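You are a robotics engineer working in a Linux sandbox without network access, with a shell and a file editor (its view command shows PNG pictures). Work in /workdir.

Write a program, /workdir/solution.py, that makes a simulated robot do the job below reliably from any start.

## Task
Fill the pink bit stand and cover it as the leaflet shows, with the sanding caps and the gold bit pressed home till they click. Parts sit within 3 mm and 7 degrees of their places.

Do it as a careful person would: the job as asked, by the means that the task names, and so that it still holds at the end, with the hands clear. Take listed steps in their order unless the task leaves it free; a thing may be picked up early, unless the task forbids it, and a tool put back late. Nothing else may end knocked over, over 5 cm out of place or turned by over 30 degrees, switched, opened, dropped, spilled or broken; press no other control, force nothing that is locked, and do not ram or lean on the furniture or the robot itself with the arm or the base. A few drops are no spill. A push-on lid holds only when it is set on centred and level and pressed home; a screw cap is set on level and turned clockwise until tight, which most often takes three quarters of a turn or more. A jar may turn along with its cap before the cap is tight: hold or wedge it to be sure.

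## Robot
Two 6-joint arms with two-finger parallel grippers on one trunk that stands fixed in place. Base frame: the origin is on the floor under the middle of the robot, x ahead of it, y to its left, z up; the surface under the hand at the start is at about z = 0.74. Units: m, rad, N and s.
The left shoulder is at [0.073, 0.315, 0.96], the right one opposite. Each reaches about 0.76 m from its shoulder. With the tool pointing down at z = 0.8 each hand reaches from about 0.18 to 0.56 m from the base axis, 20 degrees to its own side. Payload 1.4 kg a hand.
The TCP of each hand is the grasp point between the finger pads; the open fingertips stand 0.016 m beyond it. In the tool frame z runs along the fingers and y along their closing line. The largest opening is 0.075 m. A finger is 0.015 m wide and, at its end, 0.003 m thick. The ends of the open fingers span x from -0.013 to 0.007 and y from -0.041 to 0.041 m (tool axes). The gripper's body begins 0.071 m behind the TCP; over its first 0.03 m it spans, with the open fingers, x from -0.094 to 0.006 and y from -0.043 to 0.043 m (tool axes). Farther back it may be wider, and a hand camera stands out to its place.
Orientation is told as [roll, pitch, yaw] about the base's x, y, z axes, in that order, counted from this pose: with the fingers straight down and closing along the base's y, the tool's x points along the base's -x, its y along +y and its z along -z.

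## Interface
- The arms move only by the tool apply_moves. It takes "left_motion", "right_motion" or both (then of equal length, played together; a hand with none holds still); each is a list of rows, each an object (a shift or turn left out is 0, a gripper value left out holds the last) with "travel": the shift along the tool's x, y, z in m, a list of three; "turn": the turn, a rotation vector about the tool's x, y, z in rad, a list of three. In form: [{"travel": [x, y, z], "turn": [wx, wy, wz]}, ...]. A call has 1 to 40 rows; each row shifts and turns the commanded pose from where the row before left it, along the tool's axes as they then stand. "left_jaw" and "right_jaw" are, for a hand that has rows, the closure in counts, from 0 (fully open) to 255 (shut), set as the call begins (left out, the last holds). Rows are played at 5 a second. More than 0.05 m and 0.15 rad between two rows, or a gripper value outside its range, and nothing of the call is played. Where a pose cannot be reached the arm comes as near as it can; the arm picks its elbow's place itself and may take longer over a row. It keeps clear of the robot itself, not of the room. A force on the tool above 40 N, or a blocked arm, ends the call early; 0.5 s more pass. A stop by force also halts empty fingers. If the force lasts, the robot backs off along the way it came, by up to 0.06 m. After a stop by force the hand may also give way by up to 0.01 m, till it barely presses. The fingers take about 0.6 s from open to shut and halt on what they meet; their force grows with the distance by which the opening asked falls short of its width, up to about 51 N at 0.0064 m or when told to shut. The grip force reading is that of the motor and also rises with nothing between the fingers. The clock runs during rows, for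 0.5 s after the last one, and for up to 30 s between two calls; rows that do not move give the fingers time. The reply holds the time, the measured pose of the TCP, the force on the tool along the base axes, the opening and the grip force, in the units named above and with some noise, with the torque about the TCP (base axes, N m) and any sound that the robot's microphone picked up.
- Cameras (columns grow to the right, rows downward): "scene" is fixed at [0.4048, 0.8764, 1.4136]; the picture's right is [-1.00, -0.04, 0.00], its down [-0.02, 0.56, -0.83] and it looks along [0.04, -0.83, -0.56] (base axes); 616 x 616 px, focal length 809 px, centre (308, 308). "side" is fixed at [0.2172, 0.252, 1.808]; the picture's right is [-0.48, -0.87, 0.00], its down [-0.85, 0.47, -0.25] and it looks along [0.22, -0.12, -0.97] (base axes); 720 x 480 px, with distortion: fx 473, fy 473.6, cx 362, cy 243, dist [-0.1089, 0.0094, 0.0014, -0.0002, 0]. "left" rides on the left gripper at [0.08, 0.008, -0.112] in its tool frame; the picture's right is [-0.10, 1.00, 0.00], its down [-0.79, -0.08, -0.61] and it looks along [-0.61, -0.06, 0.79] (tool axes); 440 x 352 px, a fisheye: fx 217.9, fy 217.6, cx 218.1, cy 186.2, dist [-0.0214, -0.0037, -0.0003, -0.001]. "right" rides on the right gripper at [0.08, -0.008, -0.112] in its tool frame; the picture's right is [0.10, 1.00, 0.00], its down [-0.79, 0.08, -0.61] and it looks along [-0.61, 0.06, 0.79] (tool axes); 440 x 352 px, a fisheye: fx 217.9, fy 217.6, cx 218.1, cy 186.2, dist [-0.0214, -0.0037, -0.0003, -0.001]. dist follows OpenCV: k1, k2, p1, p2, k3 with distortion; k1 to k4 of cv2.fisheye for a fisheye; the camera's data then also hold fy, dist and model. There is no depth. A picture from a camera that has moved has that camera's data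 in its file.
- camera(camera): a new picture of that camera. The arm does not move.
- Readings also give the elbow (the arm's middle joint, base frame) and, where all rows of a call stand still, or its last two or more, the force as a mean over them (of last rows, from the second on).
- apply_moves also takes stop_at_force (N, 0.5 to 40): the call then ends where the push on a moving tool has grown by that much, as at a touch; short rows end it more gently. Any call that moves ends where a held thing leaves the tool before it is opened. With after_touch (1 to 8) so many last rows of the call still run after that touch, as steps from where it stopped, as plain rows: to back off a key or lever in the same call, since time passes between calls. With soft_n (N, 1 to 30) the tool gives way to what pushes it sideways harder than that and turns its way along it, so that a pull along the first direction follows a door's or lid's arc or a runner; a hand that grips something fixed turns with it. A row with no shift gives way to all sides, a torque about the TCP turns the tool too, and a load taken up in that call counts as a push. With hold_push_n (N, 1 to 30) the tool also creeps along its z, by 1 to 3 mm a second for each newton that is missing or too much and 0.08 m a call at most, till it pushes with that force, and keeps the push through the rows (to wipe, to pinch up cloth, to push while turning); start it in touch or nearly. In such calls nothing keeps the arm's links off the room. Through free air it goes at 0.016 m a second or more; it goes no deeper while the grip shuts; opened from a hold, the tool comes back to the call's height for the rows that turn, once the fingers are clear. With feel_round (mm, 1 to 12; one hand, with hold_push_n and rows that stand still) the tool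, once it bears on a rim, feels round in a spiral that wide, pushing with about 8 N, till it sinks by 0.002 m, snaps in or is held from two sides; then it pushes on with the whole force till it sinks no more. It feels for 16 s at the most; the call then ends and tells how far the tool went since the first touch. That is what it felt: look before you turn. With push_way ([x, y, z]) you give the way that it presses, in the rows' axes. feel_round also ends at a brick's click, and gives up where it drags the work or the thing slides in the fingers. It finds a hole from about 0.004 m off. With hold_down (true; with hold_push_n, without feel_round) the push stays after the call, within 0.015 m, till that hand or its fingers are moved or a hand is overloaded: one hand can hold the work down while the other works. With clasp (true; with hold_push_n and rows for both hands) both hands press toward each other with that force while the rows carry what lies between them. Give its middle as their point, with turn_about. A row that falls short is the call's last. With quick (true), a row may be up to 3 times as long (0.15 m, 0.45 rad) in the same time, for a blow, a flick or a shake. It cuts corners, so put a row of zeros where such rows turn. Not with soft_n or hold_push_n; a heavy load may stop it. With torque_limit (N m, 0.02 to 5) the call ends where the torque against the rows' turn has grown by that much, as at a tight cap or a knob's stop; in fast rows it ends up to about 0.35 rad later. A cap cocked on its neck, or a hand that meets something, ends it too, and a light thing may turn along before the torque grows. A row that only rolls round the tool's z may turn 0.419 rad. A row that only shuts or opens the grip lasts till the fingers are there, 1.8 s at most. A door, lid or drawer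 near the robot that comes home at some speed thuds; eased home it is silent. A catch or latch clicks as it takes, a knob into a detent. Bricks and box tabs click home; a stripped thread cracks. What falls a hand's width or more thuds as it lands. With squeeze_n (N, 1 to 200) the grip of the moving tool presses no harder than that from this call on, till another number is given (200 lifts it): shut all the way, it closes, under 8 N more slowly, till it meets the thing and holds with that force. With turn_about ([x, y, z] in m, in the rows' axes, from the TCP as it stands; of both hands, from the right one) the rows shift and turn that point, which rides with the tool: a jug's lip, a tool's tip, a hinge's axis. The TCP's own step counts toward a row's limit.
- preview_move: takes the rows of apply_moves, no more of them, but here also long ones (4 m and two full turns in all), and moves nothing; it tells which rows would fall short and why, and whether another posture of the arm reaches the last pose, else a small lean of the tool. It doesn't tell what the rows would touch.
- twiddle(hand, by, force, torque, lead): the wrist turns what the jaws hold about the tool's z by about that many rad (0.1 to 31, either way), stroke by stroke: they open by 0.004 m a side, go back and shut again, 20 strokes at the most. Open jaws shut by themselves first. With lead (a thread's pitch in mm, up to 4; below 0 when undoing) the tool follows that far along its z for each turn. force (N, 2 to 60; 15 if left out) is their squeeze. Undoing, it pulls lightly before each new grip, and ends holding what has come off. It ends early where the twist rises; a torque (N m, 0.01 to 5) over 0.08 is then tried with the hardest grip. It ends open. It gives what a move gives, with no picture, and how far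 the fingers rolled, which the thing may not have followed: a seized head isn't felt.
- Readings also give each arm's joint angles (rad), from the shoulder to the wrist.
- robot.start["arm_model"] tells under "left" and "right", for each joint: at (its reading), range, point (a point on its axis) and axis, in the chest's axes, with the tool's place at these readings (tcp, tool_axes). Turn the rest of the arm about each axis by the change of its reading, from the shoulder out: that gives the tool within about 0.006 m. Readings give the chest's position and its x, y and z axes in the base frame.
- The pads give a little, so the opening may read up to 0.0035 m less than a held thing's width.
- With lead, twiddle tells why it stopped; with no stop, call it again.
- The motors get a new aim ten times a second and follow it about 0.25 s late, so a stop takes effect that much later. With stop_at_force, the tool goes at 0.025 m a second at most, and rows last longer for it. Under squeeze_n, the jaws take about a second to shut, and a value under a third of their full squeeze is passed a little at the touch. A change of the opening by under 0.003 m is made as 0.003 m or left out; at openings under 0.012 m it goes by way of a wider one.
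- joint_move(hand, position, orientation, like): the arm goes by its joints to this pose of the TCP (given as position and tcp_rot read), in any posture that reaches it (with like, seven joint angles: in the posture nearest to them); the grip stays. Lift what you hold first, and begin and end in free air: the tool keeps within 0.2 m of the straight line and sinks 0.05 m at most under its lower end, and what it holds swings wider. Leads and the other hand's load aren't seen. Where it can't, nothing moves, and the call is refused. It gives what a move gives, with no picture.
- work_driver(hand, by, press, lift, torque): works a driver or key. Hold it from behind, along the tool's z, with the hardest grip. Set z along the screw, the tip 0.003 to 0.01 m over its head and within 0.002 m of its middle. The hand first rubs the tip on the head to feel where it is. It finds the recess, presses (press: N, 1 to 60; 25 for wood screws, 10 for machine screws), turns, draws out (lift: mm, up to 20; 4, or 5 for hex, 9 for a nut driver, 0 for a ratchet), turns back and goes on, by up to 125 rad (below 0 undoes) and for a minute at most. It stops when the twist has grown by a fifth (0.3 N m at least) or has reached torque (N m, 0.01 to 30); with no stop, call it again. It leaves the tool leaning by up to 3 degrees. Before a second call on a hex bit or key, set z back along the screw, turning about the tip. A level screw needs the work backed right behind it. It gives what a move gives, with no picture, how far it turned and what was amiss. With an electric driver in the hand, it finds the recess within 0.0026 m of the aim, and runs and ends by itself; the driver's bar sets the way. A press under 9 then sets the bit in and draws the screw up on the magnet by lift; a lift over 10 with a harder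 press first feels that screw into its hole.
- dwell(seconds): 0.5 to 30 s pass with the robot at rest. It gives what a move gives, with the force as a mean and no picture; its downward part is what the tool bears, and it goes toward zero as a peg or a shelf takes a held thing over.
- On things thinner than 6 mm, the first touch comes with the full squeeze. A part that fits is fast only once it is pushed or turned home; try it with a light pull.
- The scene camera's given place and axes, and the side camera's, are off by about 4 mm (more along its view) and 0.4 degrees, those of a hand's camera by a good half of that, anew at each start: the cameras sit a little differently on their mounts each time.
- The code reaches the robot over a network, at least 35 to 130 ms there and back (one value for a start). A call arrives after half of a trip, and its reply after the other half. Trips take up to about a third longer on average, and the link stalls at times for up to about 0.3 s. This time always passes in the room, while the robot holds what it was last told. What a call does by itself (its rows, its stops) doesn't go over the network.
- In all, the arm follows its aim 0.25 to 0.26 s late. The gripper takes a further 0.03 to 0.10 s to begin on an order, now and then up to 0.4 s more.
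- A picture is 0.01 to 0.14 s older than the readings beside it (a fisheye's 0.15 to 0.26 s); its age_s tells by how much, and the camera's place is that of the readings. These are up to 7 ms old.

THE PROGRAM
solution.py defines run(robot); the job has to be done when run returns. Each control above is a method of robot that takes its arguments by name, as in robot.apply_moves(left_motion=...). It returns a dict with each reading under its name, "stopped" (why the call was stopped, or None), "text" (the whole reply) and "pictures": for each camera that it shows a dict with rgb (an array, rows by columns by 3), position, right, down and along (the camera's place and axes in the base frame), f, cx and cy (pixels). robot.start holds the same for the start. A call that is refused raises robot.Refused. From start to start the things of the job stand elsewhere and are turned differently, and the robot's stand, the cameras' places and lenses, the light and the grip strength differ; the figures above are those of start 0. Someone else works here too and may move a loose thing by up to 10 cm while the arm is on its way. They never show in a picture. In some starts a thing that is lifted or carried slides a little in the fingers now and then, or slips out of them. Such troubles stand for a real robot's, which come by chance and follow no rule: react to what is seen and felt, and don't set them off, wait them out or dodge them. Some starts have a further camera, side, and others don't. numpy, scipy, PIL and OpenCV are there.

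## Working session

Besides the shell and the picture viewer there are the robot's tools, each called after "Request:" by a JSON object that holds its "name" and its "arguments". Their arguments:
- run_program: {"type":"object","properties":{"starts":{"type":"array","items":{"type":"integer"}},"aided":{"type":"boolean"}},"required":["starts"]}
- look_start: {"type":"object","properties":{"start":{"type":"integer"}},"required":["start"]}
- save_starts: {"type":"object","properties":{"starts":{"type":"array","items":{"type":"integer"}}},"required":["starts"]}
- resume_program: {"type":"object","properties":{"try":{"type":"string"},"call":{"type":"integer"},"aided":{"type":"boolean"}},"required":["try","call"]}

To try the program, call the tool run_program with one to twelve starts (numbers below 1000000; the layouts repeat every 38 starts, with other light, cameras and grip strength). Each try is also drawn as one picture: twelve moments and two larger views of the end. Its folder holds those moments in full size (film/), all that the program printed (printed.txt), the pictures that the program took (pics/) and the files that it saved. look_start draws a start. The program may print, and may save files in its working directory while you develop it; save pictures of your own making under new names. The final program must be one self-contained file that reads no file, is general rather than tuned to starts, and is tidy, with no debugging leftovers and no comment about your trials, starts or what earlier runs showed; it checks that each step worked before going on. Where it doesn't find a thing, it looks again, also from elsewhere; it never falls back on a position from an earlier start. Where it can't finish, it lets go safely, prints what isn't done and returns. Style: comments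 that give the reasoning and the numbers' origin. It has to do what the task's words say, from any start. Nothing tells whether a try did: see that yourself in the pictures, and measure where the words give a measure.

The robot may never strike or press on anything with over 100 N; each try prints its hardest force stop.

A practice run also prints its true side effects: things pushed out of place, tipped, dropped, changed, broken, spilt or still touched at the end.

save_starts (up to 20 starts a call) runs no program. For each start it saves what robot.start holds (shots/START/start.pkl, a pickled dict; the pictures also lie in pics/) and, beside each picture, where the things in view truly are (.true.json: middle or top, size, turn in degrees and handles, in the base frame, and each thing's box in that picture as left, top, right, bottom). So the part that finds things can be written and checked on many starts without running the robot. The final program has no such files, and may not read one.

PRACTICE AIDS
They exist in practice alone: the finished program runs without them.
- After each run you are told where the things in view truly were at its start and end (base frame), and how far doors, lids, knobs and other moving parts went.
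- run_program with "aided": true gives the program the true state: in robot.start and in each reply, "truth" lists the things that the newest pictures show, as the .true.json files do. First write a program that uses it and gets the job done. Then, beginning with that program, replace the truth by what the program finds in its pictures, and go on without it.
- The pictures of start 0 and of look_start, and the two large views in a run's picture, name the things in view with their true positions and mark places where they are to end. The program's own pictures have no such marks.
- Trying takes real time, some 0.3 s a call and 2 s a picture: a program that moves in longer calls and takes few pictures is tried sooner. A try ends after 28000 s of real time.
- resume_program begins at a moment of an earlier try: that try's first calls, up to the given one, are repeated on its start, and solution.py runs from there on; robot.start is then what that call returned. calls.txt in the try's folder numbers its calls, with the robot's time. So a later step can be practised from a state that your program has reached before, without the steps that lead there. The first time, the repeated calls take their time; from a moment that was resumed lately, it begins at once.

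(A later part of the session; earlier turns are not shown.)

```bash
cd /workdir; ls; wc -l src/*.py; tail -n 30 src/i_gauge.py
```

```text
__pycache__
big1.py
big2.py
big3.py
big4.py
body1.py
body2.py
body3.py
brief.sh
build.py
cache_fit1.pkl
cache_fit10.pkl
cache_fit14.pkl
cache_fit18.pkl
cache_fit2.pkl
cache_fit23.pkl
cache_fit25.pkl
cache_fit3.pkl
cache_fit31.pkl
cache_fit37.pkl
cache_fit4.pkl
cache_fit5.pkl
cache_fit6.pkl
cache_fit8.pkl
cache_pk1.pkl
cache_pk2.pkl
cache_pk3.pkl
cache_pk4.pkl
cal1.py
cal10.py
cal2.py
cal3.py
cal4.py
cal5.py
cal6.py
cal7.py
cal8.py
cal9.py
cal_0.pkl
cal_38.pkl
cal_76.pkl
cal_all.pkl
cal_arm.pkl
cal_f.pkl
col1.py
coll_list.pkl
coll_list.py
colors0.py
common.py
cov1.py
cov2.py
crop.py
cv1.py
cv2m.py
cv3.py
cv4.py
cv5.py
d3.sh
det1.py
det2.py
det3.py
dev.py
dev2.py
devkit.py
devrig.py
dv.py
dv2.py
dv3.py
ed.py
exp_a.py
exp_b.py
exp_c.py
exp_common.py
exp_d.py
exp_e.py
exp_f.py
exp_g.py
feas.py
fing.py
fing2.py
fing3.py
fing4.py
ga1.py
ga2.py
ga3.py
ga4.py
ga5.py
ga6.py
ga7.py
geo1.py
geo2.py
gv.py
gv2.py
h_plan_grid.bak
hard1.py
ho1.py
hp1.py
hp2.py
hp3.py
kin.py
lf1.py
lv.py
mont.py
mos.py
mos2.py
o1.txt
o2.txt
off.py
ov1.py
own_left.pkl
own_right.pkl
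pics
pin1.py
pin2.py
plan1.py
plan2.py
prev.pkl
prof.py
rd1.py
reach1.py
reach2.py
rep1.py
rep2.py
rp.py
runs
se1.pkl
se1.py
se2.py
se3.pkl
se3.py
se4.py
shots
show.sh
smoke.py
solution.py
src
start0
stat1.py
stat2.py
stuck1.py
sv.py
t_det.py
t_g2.py
t_ga.py
t_laid.py
t_phys.py
t_pin.py
t_ud.py
t_way.py
tscene.py
view
views_left.pkl
zoom.py
   260 src/a_base.py
   166 src/b_arm.py
   312 src/c_marks.py
   185 src/d_track.py
   100 src/e_room.py
   238 src/f_rig.py
   340 src/g_parts.py
   244 src/h_plan.py
   137 src/i_gauge.py
   320 src/j_scene.py
   611 src/k_job.py
  2913 total
    return max(tries, key=lambda t: t[0])[1]


def seek_cap(view, cap, expected):
    """Only some millimetres of a cap's edges stand out of the fingers, so it is sought by its area: it
    has to cover what is of its colour and nothing else. Of like places the nearest counts."""
    steps = np.arange(-75, 76) * 0.4 * MM
    cells = grid(steps, steps, 0)[..., [0, 2, 1]] + PINCH
    uv = view.project(cells)
    own = colour_chances(view.read(uv), dict(tray=1, stand=1, wall=0))[..., COLOURS.index("cap")]
    evidence, shifts, tries = np.float32((2 * own - 0.8) * view.shows(uv)), (cells - PINCH)[55:-55, 55:-55], []
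    for swing in np.arange(-96, 97, 4) * DEG:
        x, _, z = np.moveaxis(carry(inverse(swung(expected, swing)), cells[20:-20, 20:-20]), -1, 0)
        inside = np.float32(np.abs(x) < np.interp(z, *cap.profile.T, left=0, right=0))
        votes = cv2.matchTemplate(evidence, inside, cv2.TM_CCORR) - (norm(shifts) / (2 * MM)) ** 2 - 14 * abs(swing)
        tries.append((votes.max(), shifted(swung(expected, swing), shifts.reshape(-1, 3)[votes.argmax()])))
    return max(tries, key=lambda t: t[0])[1]


def gauge(view, part, expected):
    """How much of a held part's outline is found in a side view, and its frame in the tool's frame."""
    M = (seek_cap if part.is_cap else seek_bit)(view, part, expected)
    local = view.seen_from(M)
    edges = part_sides(part, local.eye)
    in_plane = np.kron(np.eye(2), M[:3, :3].T) * [1.5 * MM, 1e-5, 1.5 * MM, 1e-4, 0.06, 1e-4]
    motion, _, agreeing = register(local, edges, in_plane @ in_plane.T, reach=5)
    seen, M = local.shows(local.project(carry(motion, edges.point))).sum(), M @ motion
    ROUND.append(rounding(view, part, M) if part.is_cap else 0)
    return agreeing.sum() / (seen + 3), M @ part.flip if part.is_cap and rounding(view, part, M) > 1.3 * MM else M
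ROUND=[]
```

```bash
cd /workdir; cat src/k_job.py
```

```text
from j_scene import *


# ---------------------------------------------------------------- the job

SIZES = ("small", "medium", "large")
STEPS = [("orange", "blue", "green"), ("yellow", "pink", "white"), tuple(size + " mandrel" for size in SIZES),
         tuple(size + " cap" for size in SIZES), ("purple", "red"), ("cover",), ("handpiece",), ("gold",)]
ATTEMPTS = 9                       # for each thing; laying it out to take it anew uses one up
EMPTY = 0.5 * MM                   # shut jaws read 0.1 mm, and 1 mm on a shank
PIN_RISK = 0.75                    # beyond this the tray is better not held down at all
COVER_SEAT = UP * STAND_BOXES[0].high[2]
CUP_FLOOR = np.array([*CUP[:2], STAND_BOXES[0].high[2]])
COLLET = CUP_FLOOR + UP * make_parts()["handpiece"].length


class Socket:
    """A place in the stand's frame for a part's foot. The foot meets it at the mouth, is surely in from
    one depth on, is let go at another and comes to rest at a third. play scales the search for it."""

    def __init__(self, mouth, sure, let_go, rest, play=MM):
        self.mouth, self.sure, self.let_go, self.play = mouth, sure, let_go, play
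        self.seat = frame(None, mouth - UP * rest)


class Job:
    def __init__(self, robot):
        self.rig = Rig(robot)
        self.scene = Scene(self.rig)
        self.tracker, self.parts = self.rig.tracker, self.scene.parts
        self.done, self.doubts = set(), []
        self.tried = {name: [] for step in STEPS for name in step}      # grasps, so that the next differs
        self.bias = dict.fromkeys(HANDS, np.array([-0.5 * MM, 0]))       # where holes have turned out to be
        self.collet = COLLET               # the handpiece's top, in the stand's frame
        self.part = self.grip = None       # what is held, and how
        self.pinning = None                # the hand that holds the tray down
        self.cover_seat = None             # the one of its two like places that the held cover is to take

    def stand(self):
        return self.tracker.body("stand")

    def socket(self, part):
        """The holes have a cone from 1 mm over the block's top to 1 mm under it. A cap comes to rest on
        its mandrel's collar, and the mandrel tapers for its top 4 mm."""
        if part.name in HOLES:
            return Socket(HOLES[part.name] + UP * MM, 6.5 * MM, 11 * MM, HOLE_DEPTH + MM)
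        if part.is_cap:
            mandrel = self.parts[part.name.replace("cap", "mandrel")]
            shaft = mandrel.length - mandrel.profile[0, 0]
            top = HOLES[mandrel.name] + UP * (mandrel.length - HOLE_DEPTH)
            return Socket(top, 6 * MM, min(shaft - 2.5 * MM, 12 * MM), shaft, 1.3 * MM)
        if part.name == "handpiece":
            depth = CUP[2] - CUP_FLOOR[2]
            return Socket(CUP, 30 * MM, depth - MM, depth, 1.6 * MM)
        return Socket(self.collet, 6.5 * MM, 11 * MM, HOLE_DEPTH)

    def goal(self, part):
        """The part's frame when it is let go, and the loose things to keep clear of then."""
        socket = self.socket(part)
        below = self.parts.get(part.name.replace("cap", "mandrel"))
        return self.stand() @ frame(None, socket.mouth - UP * socket.let_go), self.scene.loose(part, below)

    def onward(self, part):
        goal, loose = self.goal(part)
        return {hand: goal_risks(self.rig.arms[hand], part, goal, self.scene.fixed(), loose) for hand in HANDS}

    # ------------------------------------------------------------ taking and laying down

    def wedged(self, part):
        """Whether a bit sticks in the tray's block beside the holes, or has withstood a plain pull."""
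        foot, neck = carry(inverse(self.tracker.body("tray")), [part.point(0), part.point(HOLE_DEPTH)])
        astray = norm((TRAY_HOLES - neck)[:, :2]).min() > 2 * MM or self.tried[part.name]
        return bool(part.is_bit and part.axis[2] > 0.6 and TRAY_BOXES[1].distance(foot) < 0.5 * MM and astray)

    def plan(self, part, onward=None, ignored=()):
        """At a wedged bit the nearer hand pulls, as one at full stretch is too soft, and the other holds
        the tray down if there is room for it."""
        arms, fixed, loose = self.rig.arms, self.scene.fixed(), self.scene.loose(*ignored)
        near, far = sorted(HANDS, key=lambda hand: norm(part.centre - SHOULDER[hand]))
        wedged = self.wedged(part)

        def grasp(hand, loose):
            later = onward and onward[hand]
            return best_grasp(arms[hand], hand, part, later, fixed, loose, self.tried[part.name], wedged)

        plan = grasp(near, loose)
        if not wedged:
            in_reach = norm(part.centre - SHOULDER[far]) < 0.8
            return min(plan, grasp(far, loose) if in_reach else Plan(), key=lambda plan: plan.risk)
        pin = best_pin(arms[far], far, self.tracker.body("tray"), part, fixed, loose)
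        if pin.risk < PIN_RISK:
            holder = arm_balls(arms[far], arms[far].angles(pin.pose)) + (0, 0, 0, 4 * MM)
            beside = grasp(near, Room([], [loose.balls, holder]))
            if pin.risk + beside.risk - plan.risk < PIN_RISK:
                beside.pin, plan = pin, beside
        plan.wedged = True
        return plan

    def choose(self, part):
        """The least risky next move: take the part to its goal, lay it out, or lay out one that is in
        its way. Returns the part to take, the grasp, and whether it is for the goal."""
        direct = self.plan(part, self.onward(part))
        options = [(direct.risk, part, direct, True)]
        if direct.risk > 0.17 and part.name != "handpiece":
            aside = self.plan(part)
            options.append((aside.risk + 0.1, part, aside, False))
        for other in self.parts.values():
            if (min(o[0] for o in options) > 0.3 and other is not part and other.centre is not None
                    and other.name not in self.scene.seats and norm(other.centre - part.centre) < 0.05):
                first = self.plan(other)
                options.append((first.risk + self.plan(part, None, [other]).risk + 0.1, other, first, False))
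        DEV.log("options", [(round(o[0], 2), o[1].name, o[3]) for o in options])  #DEV
        risk, *choice = min(options, key=lambda option: option[0])
        if risk > 1:
            raise Setback("no way to take the " + part.name)
        return choice

    def hold(self, part, grip):
        self.part, self.grip = part, grip
        self.scene.loads[grip.hand] = part.balls(grip.held)

    def drop(self):
        """The hand no longer has its load; it will be looked for from under the fingers on."""
        hand = self.grip.hand
        if self.part and self.part.centre is None:
            self.part.lose(np.r_[self.rig.pose(hand)[:2, 3], TABLE + 0.01])
        self.scene.loads[hand], self.part, self.grip = NO_LOAD, None, None

    def descend(self, hand, origin, goal):
        """Come down on a place from over it; the last stretch is short, so that it is straight. Returns
        by how much the place is missed."""
        for height, tries in ((0.012, 3), (0, 2)):
            self.rig.bring(hand, origin, goal + UP * height)
            miss = self.rig.settle(hand, origin, goal + UP * height, tries=tries)
        return norm(miss)

    def pin_tray(self, pin):
        rig, scene, tray = self.rig, self.scene, self.tracker.body("tray")
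        scene.stow(OTHER[pin.hand])
        rig.travel(pin.hand, shifted(pin.pose, UP * 0.04), scene.room(), jaw=0)
        scene.look(pin.hand)
        if not alike(tray, self.tracker.body("tray")):
            raise Setback("the tray is no longer where it was")
        self.pinning = pin.hand
        self.descend(pin.hand, THUMB, carry(pin.pose, THUMB))
        self.press(pin.hand, THUMB, 16, rig.clicks, 5 * MM)

    def unpin(self):
        """The hand that holds the tray leaves last, as it lies under the other."""
        hand, self.pinning = self.pinning, None
        if hand:
            self.scene.stow(OTHER[hand])
            for _ in range(2):                 # the first stage mostly unbends the arm
                self.rig.rise(hand, 0.025)

    def draw_out(self, hand):
        """A wedged shank withstands a jerk, in which the head only slides in the fingers, but it yields to
        a steady pull of 10 N by some 0.1 mm a second. The hand's camera tells how far the tray comes along;
        the first 2 mm of that are the arm's flexing. A tray that is not held down lifts at about 3 N."""
        rig, stuck = self.rig, 10 * MM
        tray, seen = self.scene.sight_tray(hand, self.tracker.body("tray"))
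        start = carry(rig.pose(hand), PINCH)
        spot = carry(inverse(tray), start)
        for _ in range(220):
            if not seen and not self.pinning:
                raise Setback("the loose tray is out of sight")
            lift = (carry(tray, spot) - start)[2]
            drawn = (carry(rig.pose(hand), PINCH) - start)[2] - lift
            DEV.draw(self, lift, drawn, tray)  #DEV
            step = min((7 if self.pinning else 3.5) * MM - lift, (rig.push(hand) + 13) * 0.5 * MM, 2.5 * MM)
            if step < 1.5 * MM and drawn > HOLE_DEPTH + 7 * MM:        # the head has crept in the fingers
                break
            if step < 1.5 * MM or rig.push(hand) < -6:
                stuck = max(drawn, stuck)
            if drawn > min(stuck + 10 * MM, 36 * MM):
                return
            rig.move(hand, UP * max(step, -2 * MM), hold=38)
            self.still_held()
            tray, seen = self.scene.sight_tray(hand, tray)
        raise Setback("the pull does not free the " + self.part.name)

    def take(self, part, plan):
        rig, scene, hand, height = self.rig, self.scene, plan.hand, way_down(part)[-1]
        DEV.plan("take", part, plan)  #DEV
        self.tried[part.name].append(plan.pose)
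        scene.stow(OTHER[hand])
        if plan.pin: DEV.log("pin", plan.pin.risk, (carry(plan.pin.pose, THUMB) - part.centre) / MM, plan.pin.pose[:3, 2])  #DEV
        if plan.pin:
            self.pin_tray(plan.pin)
        rig.travel(hand, shifted(plan.pose, UP * height), scene.room(), jaw=plan.opening)
        shift = scene.recheck(part, hand)
        miss = self.descend(hand, PINCH, carry(plan.pose, PINCH) + shift)
        DEV.log("miss", (carry(plan.pose, PINCH) + shift - carry(rig.pose(hand), PINCH)) / MM, "push", rig.push(hand))  #DEV
        DEV.snap(hand, "down", scene)  #DEV
        self.tracker.loosen("tray", TOUCHED * (6 if plan.wedged else 1))
        if miss > 4 * MM:                      # in free air it is under 2.5 mm
            raise Setback("the fingers do not get round the " + part.name)
        width = rig.grasp(hand, 25 if part.is_cap else 200)
        DEV.log("width", width / MM, "planned", round(plan.width / MM, 1))  #DEV
        if not EMPTY < width < plan.width + 4.4 * MM:          # the next size is 3 mm wider
            if width <= EMPTY:
                scene.ghosts.append(part.centre)
            rig.jaws(hand, plan.opening)
            raise Setback("the fingers did not close on the " + part.name)
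        way = part.axis if part.is_bit and part.axis[2] > 0.8 else UP         # out of its hole
        part.lose(part.centre)
        self.hold(part, plan)
        if not plan.wedged:
            rig.move(hand, way * 0.5 * height, 0.01)
        elif not attempt(self.draw_out, hand):
            rig.jaws(hand, plan.opening)
            self.drop()
            raise Setback("the " + part.name + " has to be taken anew")
        rig.rise(hand, 0.6 * height)
        self.unpin()
        self.still_held()

    def still_held(self):
        if self.rig.opening(self.grip.hand) < EMPTY:
            raise Setback("it slipped out of the fingers")

    def lay_out(self):
        """Put the held part on the bare end of the table, pointing the way that suits its goal."""
        rig, scene, part, grip = self.rig, self.scene, self.part, self.grip
        later = {hand: risks[SLANTS.searchsorted(54 * DEG)] for hand, risks in self.onward(part).items()}
        marks = np.array([self.tracker.body(name)[:3, 3] for name in ("tray", "stand")])
        plan, lying = best_lay(rig.arms, grip, part, later, scene.fixed(), scene.loose(), marks)
        DEV.plan("lay", part, plan)  #DEV
        if lying is None:
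            raise Setback("nowhere to lay the " + part.name)
        scene.stow(OTHER[grip.hand])
        rig.travel(grip.hand, shifted(plan.pose, UP * 0.035), scene.room(), scene.loads[grip.hand])
        scene.look(grip.hand)
        self.descend(grip.hand, PINCH, carry(plan.pose, PINCH))
        rig.jaws(grip.hand, max(plan.opening, rig.opening(grip.hand) + LET_GO))
        rig.rise(grip.hand, 0.045)
        if rig.grasp(grip.hand, 25) > EMPTY:
            raise Setback("the " + part.name + " has stayed between the fingers")
        part.put(lying)
        self.tried[part.name].clear()
        self.drop()

    def measure(self):
        """Show the held part to the other hand. It may turn out to be another size than it was taken for."""
        rig, scene, grip, hand = self.rig, self.scene, self.grip, self.grip.hand
        scene.stow(OTHER[hand])
        width = rig.opening(hand) + MM
        kin = [p for p in self.parts.values() if p.colour == self.part.colour and p.name not in self.scene.seats]
        kin = [p for p in kin if p.radius - 0.6 * MM < width / 2 < max(p.radius, p.collar) + MM] or [self.part]
        for showing, looking in gauge_poses(rig.arms, hand, Room(scene.boxes(), [scene.balls()])):
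            rig.travel(hand, showing, scene.room(), scene.loads[hand])
            rig.travel(OTHER[hand], looking, scene.room(), jaw=0.004)
            picture = rig.picture(OTHER[hand])
            scene.stow(OTHER[hand])
            self.still_held()
            view = side_view(picture, rig.pose(hand), width)
            if not view: DEV.save(picture, "nofingers", width=width, hand=hand)  #DEV
            fits = [(*gauge(view, part, grip.held), part) for part in kin if view]
            share, held, part = max(fits, key=lambda f: f[0] + 0.05 * (f[2] is self.part), default=(0, None, None))
            DEV.gauge(view, fits, grip, width)  #DEV
            if share > 0.5:
                break
        if share <= 0.5:
            raise Setback("how the " + self.part.name + " is held is not to be seen")
        if part is not self.part:
            self.part.centre, self.part.axis = part.centre, part.axis
            part.lose(None)
        grip.held, grip.width, part.gauged = held, width, True
        self.hold(part, grip)

    # ------------------------------------------------------------ putting in

    def sink(self, hand, origin, level, depths):
        """Lower a point of the tool to depths under a level, stage by stage, until it is stopped: it then
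        lags behind the command, by about a millimetre for 2.5 N. Returns the depth reached and the lag."""
        rig = self.rig
        free, asked = rig.push(hand), level - carry(rig.pose(hand), origin)[2]
        for depth in depths:
< truncated lines 279-331 >
...by more."""
        rig = self.rig
        spot = carry(rig.pose(hand), origin)
        for _ in range(30):
            moved = carry(rig.pose(hand), origin) - spot
            if rig.clicks > clicks or rig.push(hand) > most or norm(moved[:2]) > 6 * MM:
                break
            if -moved[2] > 12 * MM + 0.6 * MM * max(rig.push(hand), 0):
                return False
            rig.move(hand, -0.9 * moved * (1, 1, 0) - UP * step)
            DEV.log("  press", (carry(rig.pose(hand), origin) - spot) / MM, rig.push(hand), rig.clicks - clicks)  #DEV
        return True

    def ease(self, hand, aim):
        """Take the command back to where it was before a push, so that the tool leaves along its way in."""
        rig = self.rig
        rig.follow(hand, rig.straight(hand, rig.pose(hand), shifted(rig.pose(hand), aim[:3, 3] - rig.aim[hand][:3, 3])), 0.01)

    def thumb(self, hand, top, most, clicks):
        """Press on a point with the shut fingertips, as upright as the arm can hold them there."""
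        rig, scene = self.rig, self.scene
        azimuth, tilt = (a.ravel() for a in np.meshgrid(bearing(hand, top) + np.arange(-90, 91, 15) * DEG, SLANTS))
        poses = placed(tool_axes(azimuth, tilt), top, THUMB)
        under = Room([], [scene.balls()[norm((scene.balls()[:, :3] - top)[:, :2]) > 6 * MM]])
        risks = pose_risks(rig.arms[hand], poses, 0, scene.fixed(), under, (0, 0.02)) + 0.15 * tilt ** 2
        rig.travel(hand, shifted(poses[risks.argmin()], UP * 0.02), scene.room(), jaw=0)
        before = self.stand()
        scene.look(hand, scene.marks)
        top = carry(self.stand() @ inverse(before), top)
        rig.bring(hand, THUMB, top + UP * 4 * MM)
        rig.settle(hand, THUMB, top + UP * 2.5 * MM)
        unloaded = rig.aim[hand]
        self.press(hand, THUMB, most, clicks)
        self.ease(hand, unloaded)
        rig.rise(hand, 0.03)

    def over_goal(self):
        """Carry the held part to just over its goal. The stand is looked at first from where nothing in
        it can be hit, as it may have been moved."""
        rig, scene, part, grip, hand = self.rig, self.scene, self.part, self.grip, self.grip.hand
        for _ in range(3):
            stand, (goal, loose) = self.stand(), self.goal(part)
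            poses, risks = goal_plan(rig.arms[hand], goal, grip.held, grip.width, scene.fixed(), loose, way_down(part))
            DEV.log("goal risk", risks.min().round(2), "slant", round(slant_of(grip.held) / DEG))  #DEV
            if risks.min() > 0.4:
                raise Setback("the " + part.name + " cannot be put in as it is held")
            over = shifted(poses[risks.argmin()], UP * (self.socket(part).let_go + 0.04))
            rig.travel(hand, over, scene.room(), scene.loads[hand])
            self.still_held()
            if not self.watch_goal():
                scene.find_landmark("stand", OTHER[hand])
                scene.stow(OTHER[hand])
            if alike(stand, self.stand()):
                return rig.bring(hand, grip.held[:3, 3], carry(self.stand(), self.socket(part).mouth) + UP * 0.012)
        raise Setback("the stand does not stay put")

    def put_in(self, clicks):
        """Take the held part to its place and let it go there. If it does not go in, it may have moved
        in the fingers, so it is measured again. The handpiece mirrors the room and cannot be measured."""
        rig, hand = self.rig, self.grip.hand
        for _ in range(2):
            if self.part.name != "handpiece":
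                self.measure()
            part, grip = self.part, self.grip
            if part.name == "gold":
                self.find_top(OTHER[hand])
                self.scene.stow(OTHER[hand])
            self.over_goal()
            if self.thread() and (part.name != "gold" or self.press(hand, grip.held[:3, 3], 30, clicks)):
                rig.jaws(hand, grip.width + LET_GO)
                part.put(self.stand() @ self.socket(part).seat)
                self.drop()
                rig.rise(hand, way_down(part)[-1])
                return part
            DEV.log("again")  #DEV
            rig.rise(hand, way_down(part)[-1] + 0.015)
        raise Setback("the " + self.part.name + " did not go in")

    def confirm(self, part, hand, clicks):
        """See that a part sits in its place, and press it home if it has to click or is stuck high."""
        scene, seat = self.scene, self.socket(part).seat
        if part.name == "handpiece":
            scene.seats[part.name] = seat
            return self.find_top()
        within = 4 * MM
        if part.name == "gold":                    # it leans to and fro with the handpiece
            seat, within = frame(None, (*CUP[:2], seat[2, 3])), 11 * MM
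        must_click = part.is_cap or part.name == "gold"
        for most in (22, 34, 34, 0):
            errors = (scene.seat_error(part, seat, scene.scan(part.centre, count, CLOSE, scene.marks, hand, 45 * DEG), within)
                      for count in (2, 4))
            error = next((error for error in errors if error is not None), None)
            if error is None:
                raise Setback("the " + part.name + " is not in its place")
            home = self.rig.clicks > clicks if must_click else error[2] < 2.5 * MM
            if home or not most:
                break
            top = carry(self.stand() @ seat, UP * part.length) + error * (1 if part.name == "gold" else (0.5, 0.5, 1))
            self.thumb(hand, top, most if must_click else 8, clicks)
        scene.seats[part.name] = seat
        if not home:
            self.doubts.append("the " + part.name + " is in its place, but not surely home")

    def find_top(self, hand="right"):
        """The handpiece has some play in its cup, so its collet has to be looked for."""
        top = self.scene.locate_collet("stand", COLLET, hand)
        self.collet = carry(inverse(self.stand()), top)

    def install(self, part):
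        """One attempt to get a part into its place."""
        if part.name == "handpiece":
            top = self.scene.locate_collet("plate", HOLDER + UP * part.length)
            part.put(frame(None, top - UP * part.length))
        else:
            self.scene.locate(part)
        part, plan, for_goal = self.choose(part)
        self.take(part, plan)
        if not for_goal:
            return self.lay_out()
        clicks = self.rig.clicks
        part = self.put_in(clicks)
        self.confirm(part, plan.hand, clicks)
        self.done.add(part.name)

    # ------------------------------------------------------------ the cover

    def take_cover(self):
        """Take it by the knob, in a way that also suits one of its two like turns on the stand."""
        rig, scene = self.rig, self.scene
        scene.find_landmark("cover")
        scene.scan(carry(self.tracker.body("cover"), UP * 0.04), 2, (0.2, 0.23), list(LANDMARKS))
        cover, lifts = self.tracker.body("cover"), (0, 0.01, 0.03, 0.12)
        DEV.cover("found", self)  #DEV
        azimuth, tilt, height = (a.ravel() for a in np.meshgrid(SPINS, SLANTS, np.arange(66, 73, 1.5) * MM))
        held = inverse_all(placed(tool_axes(azimuth, tilt), height[:, None] * UP, (0.001, 0, 0.01)))
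        own = Room([COVER_BOX]).clearance(inverse_all(held), 0.04)
        keep = (own > 1.5 * MM) & (own < 3.2 * MM)
        held, poses, fixed = held[keep], cover @ inverse_all(held[keep]), scene.fixed("cover")
        options = []
        for hand in HANDS:
            first = pose_risks(rig.arms[hand], poses, 0.04, fixed, scene.loose(), lifts) + 0.1 * tilt[keep] ** 2
            for turn in (0, np.pi):
                seat = frame(rot(UP * turn), COVER_SEAT)
                goals = self.stand() @ seat @ inverse_all(held)
                risks = first + pose_risks(rig.arms[hand], goals, 0.03, fixed, scene.loose(), (0, 0.08))
                risks += 0.02 * norm(rig.arms[hand].angles(goals, 1) - rig.arms[hand].angles(poses, 1))
                i = risks.argmin()
                options.append((Plan(risks[i], hand, poses[i], 0.04, held[i], 0.018), seat))
        plan, seat = min(options, key=lambda option: option[0].risk)
        DEV.log("cover plan", plan.hand, round(plan.risk, 2), plan.pose[:3, 2].round(2).tolist(), "y in cover", plan.held[1, :3].round(2).tolist())  #DEV
        if plan.risk > 1:
            raise Setback("no way to take the cover")
        scene.stow(OTHER[plan.hand])
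        rig.travel(plan.hand, shifted(plan.pose, UP * 0.04), scene.room(), jaw=plan.opening)
        if "cover" not in scene.look(plan.hand, list(LANDMARKS)).marks or gap(cover, self.tracker.body("cover"))[0] > 0.01:
            raise Setback("the cover is no longer where it was")
        DEV.cover("hover", self)  #DEV
        self.descend(plan.hand, PINCH, carry(self.tracker.body("cover") @ inverse(plan.held), PINCH))
        if abs(rig.grasp(plan.hand, 200) - 0.017) > 3 * MM:
            rig.jaws(plan.hand, plan.opening)
            raise Setback("the fingers did not close on the cover's knob")
        self.grip = plan
        rims = np.concatenate([box_balls(Box(COVER_BOX.low, (*COVER_BOX.high[:2], z)), 0.012) for z in (0, 0.059)])
        scene.loads[plan.hand] = np.c_[carry(plan.held, rims[:, :3]), rims[:, 3]]
        self.cover_seat = seat
        rig.move(plan.hand, UP * 0.02, 0.008)

    def watch_cover(self, both):
        """Measure how the cover is held and where it is, in the same pictures as the stand."""
        grip, hand = self.grip, self.grip.hand
        self.still_held()
        self.tracker.place("cover", self.rig.pose(hand) @ grip.held, IN_HAND)
        views = [self.scene.look(hand, ("stand", "cover"))]
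        if both:
            middle = carry(self.tracker.body("cover"), UP * 0.02)
            views += self.scene.scan(middle, 1, (0.2, 0.23, 0.26), ("stand", "cover"), OTHER[hand], 45 * DEG)
        DEV.cover("watch " + str([v.marks for v in views]), self)  #DEV
        grip.held = inverse(self.rig.pose(hand)) @ self.tracker.body("cover")

    def cover_error(self, seat):
        """How far the cover's lower corners are from their places, at the most: (sideways, up)."""
        corners = COVER_BOX.corners()[::2]
        off = carry(self.tracker.body("cover"), corners) - carry(self.stand() @ seat, corners)
        return norm(off[:, :2]).max(), off[:, 2].max()

    def put_cover(self):
        rig, scene = self.rig, self.scene
        if not self.grip:
            self.take_cover()
        grip, hand, seat, drop = self.grip, self.grip.hand, self.cover_seat, STAND_TOP - COVER_SEAT[2]

        def over(height, aside=0):
            return self.stand() @ frame(None, (0, aside, height)) @ seat @ inverse(grip.held)

        rig.rise(hand, max(TABLE + 0.19 - rig.pose(hand)[2, 3], 0.01))
        self.watch_cover(False)
        rig.travel(hand, over(0.08), scene.room("cover"), scene.loads[hand])
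        self.watch_cover(False)
        rig.align(hand, over(0.06), grip.held[:3, 3])
        self.watch_cover(False)
        # Pictures tell least well how it is rolled about its length, so further tries go to the sides.
        for aside in np.array([0, 0, 1.3, -1.3, 2.4, -2.4]) * MM:
            rig.align(hand, over(drop + 5 * MM, aside), grip.held[:3, 3])
            self.watch_cover(True)
            rig.align(hand, over(drop + 2.5 * MM, aside), grip.held[:3, 3])
            depth, lag = self.sink(hand, grip.held[:3, 3], TABLE + STAND_TOP, np.array([3, 6, 9, 13]) * MM)
            self.watch_cover(True)
            DEV.log("cover depth", depth / MM, lag / MM, np.array(self.cover_error(seat)) / MM)  #DEV
            if self.cover_error(seat)[1] < 8 * MM:         # it is round the block, and can only fall home
                break
            rig.move(hand, UP * (depth + lag + 6 * MM))
        rig.jaws(hand, grip.opening)
        self.drop()
        rig.rise(hand, 0.04)
        if not any(self.cover_sits(seat, hand) for _ in range(2)):
            raise Setback("the cover does not sit")
        scene.marks += ("cover",)
        self.done.add("cover")

    def cover_sits(self, seat, hand):
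        self.tracker.place("cover", self.tracker.body("cover"), IN_HAND)
        views = self.scene.scan(carry(self.stand(), UP * 0.03), 3, (0.2, 0.23), ("stand", "cover"), hand)
        DEV.cover("end " + str([v.marks for v in views]) + str(np.array(self.cover_error(seat)) / MM), self)  #DEV
        return max(self.cover_error(seat)) < 3.5 * MM and any("cover" in view.marks for view in views)

    # ------------------------------------------------------------ the whole

    def get_clear(self):
        """After a setback: raise the hands, and lay down a part that is still held."""
        rig = self.rig
        if self.grip and rig.opening(self.grip.hand) < EMPTY:
            self.drop()
        for hand in HANDS:
            if rig.pose(hand)[2, 3] < TABLE + 0.1 and hand != self.pinning:
                rig.rise(hand, 0.04)
        self.unpin()
        if self.part:
            self.lay_out()

    def let_go(self):
        """The last resort: lower what is held until it rests on something, and open."""
        if self.grip:
            hand, level = self.grip.hand, self.rig.pose(self.grip.hand)[2, 3]
            attempt(self.sink, hand, np.zeros(3), level, np.arange(0.004, level - TABLE - TIP, 0.004))
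            self.rig.jaws(hand, self.rig.opening(hand) + 2 * LET_GO)
            self.drop()
            self.rig.rise(hand, 0.06)

    def ready(self, name):
        """A cap needs its mandrel, and the gold bit the handpiece."""
        needs = "handpiece" if name == "gold" else name.replace("cap", "mandrel")
        return name not in self.done and (needs == name or needs in self.done)

    def hardship(self, name):
        """Upright parts go first, and those not yet found last: taking one away may bare another."""
        part = self.parts.get(name)
        return 1 if part is None or part.centre is None else 0.5 * (part.axis[2] < 0.8)

    def work(self):
        if not persist(self.scene.survey):
            return
        for step in STEPS:
            spent = dict.fromkeys(step, 0)
            while todo := [name for name in step if self.ready(name) and spent[name] < ATTEMPTS]:
                name = min(todo, key=lambda name: spent[name] // 2 + self.hardship(name))
                spent[name] += 1
                DEV.log("=====", name, spent[name], "t", self.rig.reply["time_s"])  #DEV
                worked = attempt(self.put_cover) if name == "cover" else attempt(self.install, self.parts[name])
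                if not worked and not persist(self.get_clear):
                    persist(self.let_go)
            persist(self.let_go)


def run(robot):
    job = Job(robot)
    DEV.job = job  #DEV
    job.work()
    for hand in HANDS:
        persist(job.scene.stow, hand)
    missing = [name for step in STEPS for name in step if name not in job.done]
    print("Not done: " + ", ".join(missing + job.doubts) if missing or job.doubts else "All is in its place.")
```

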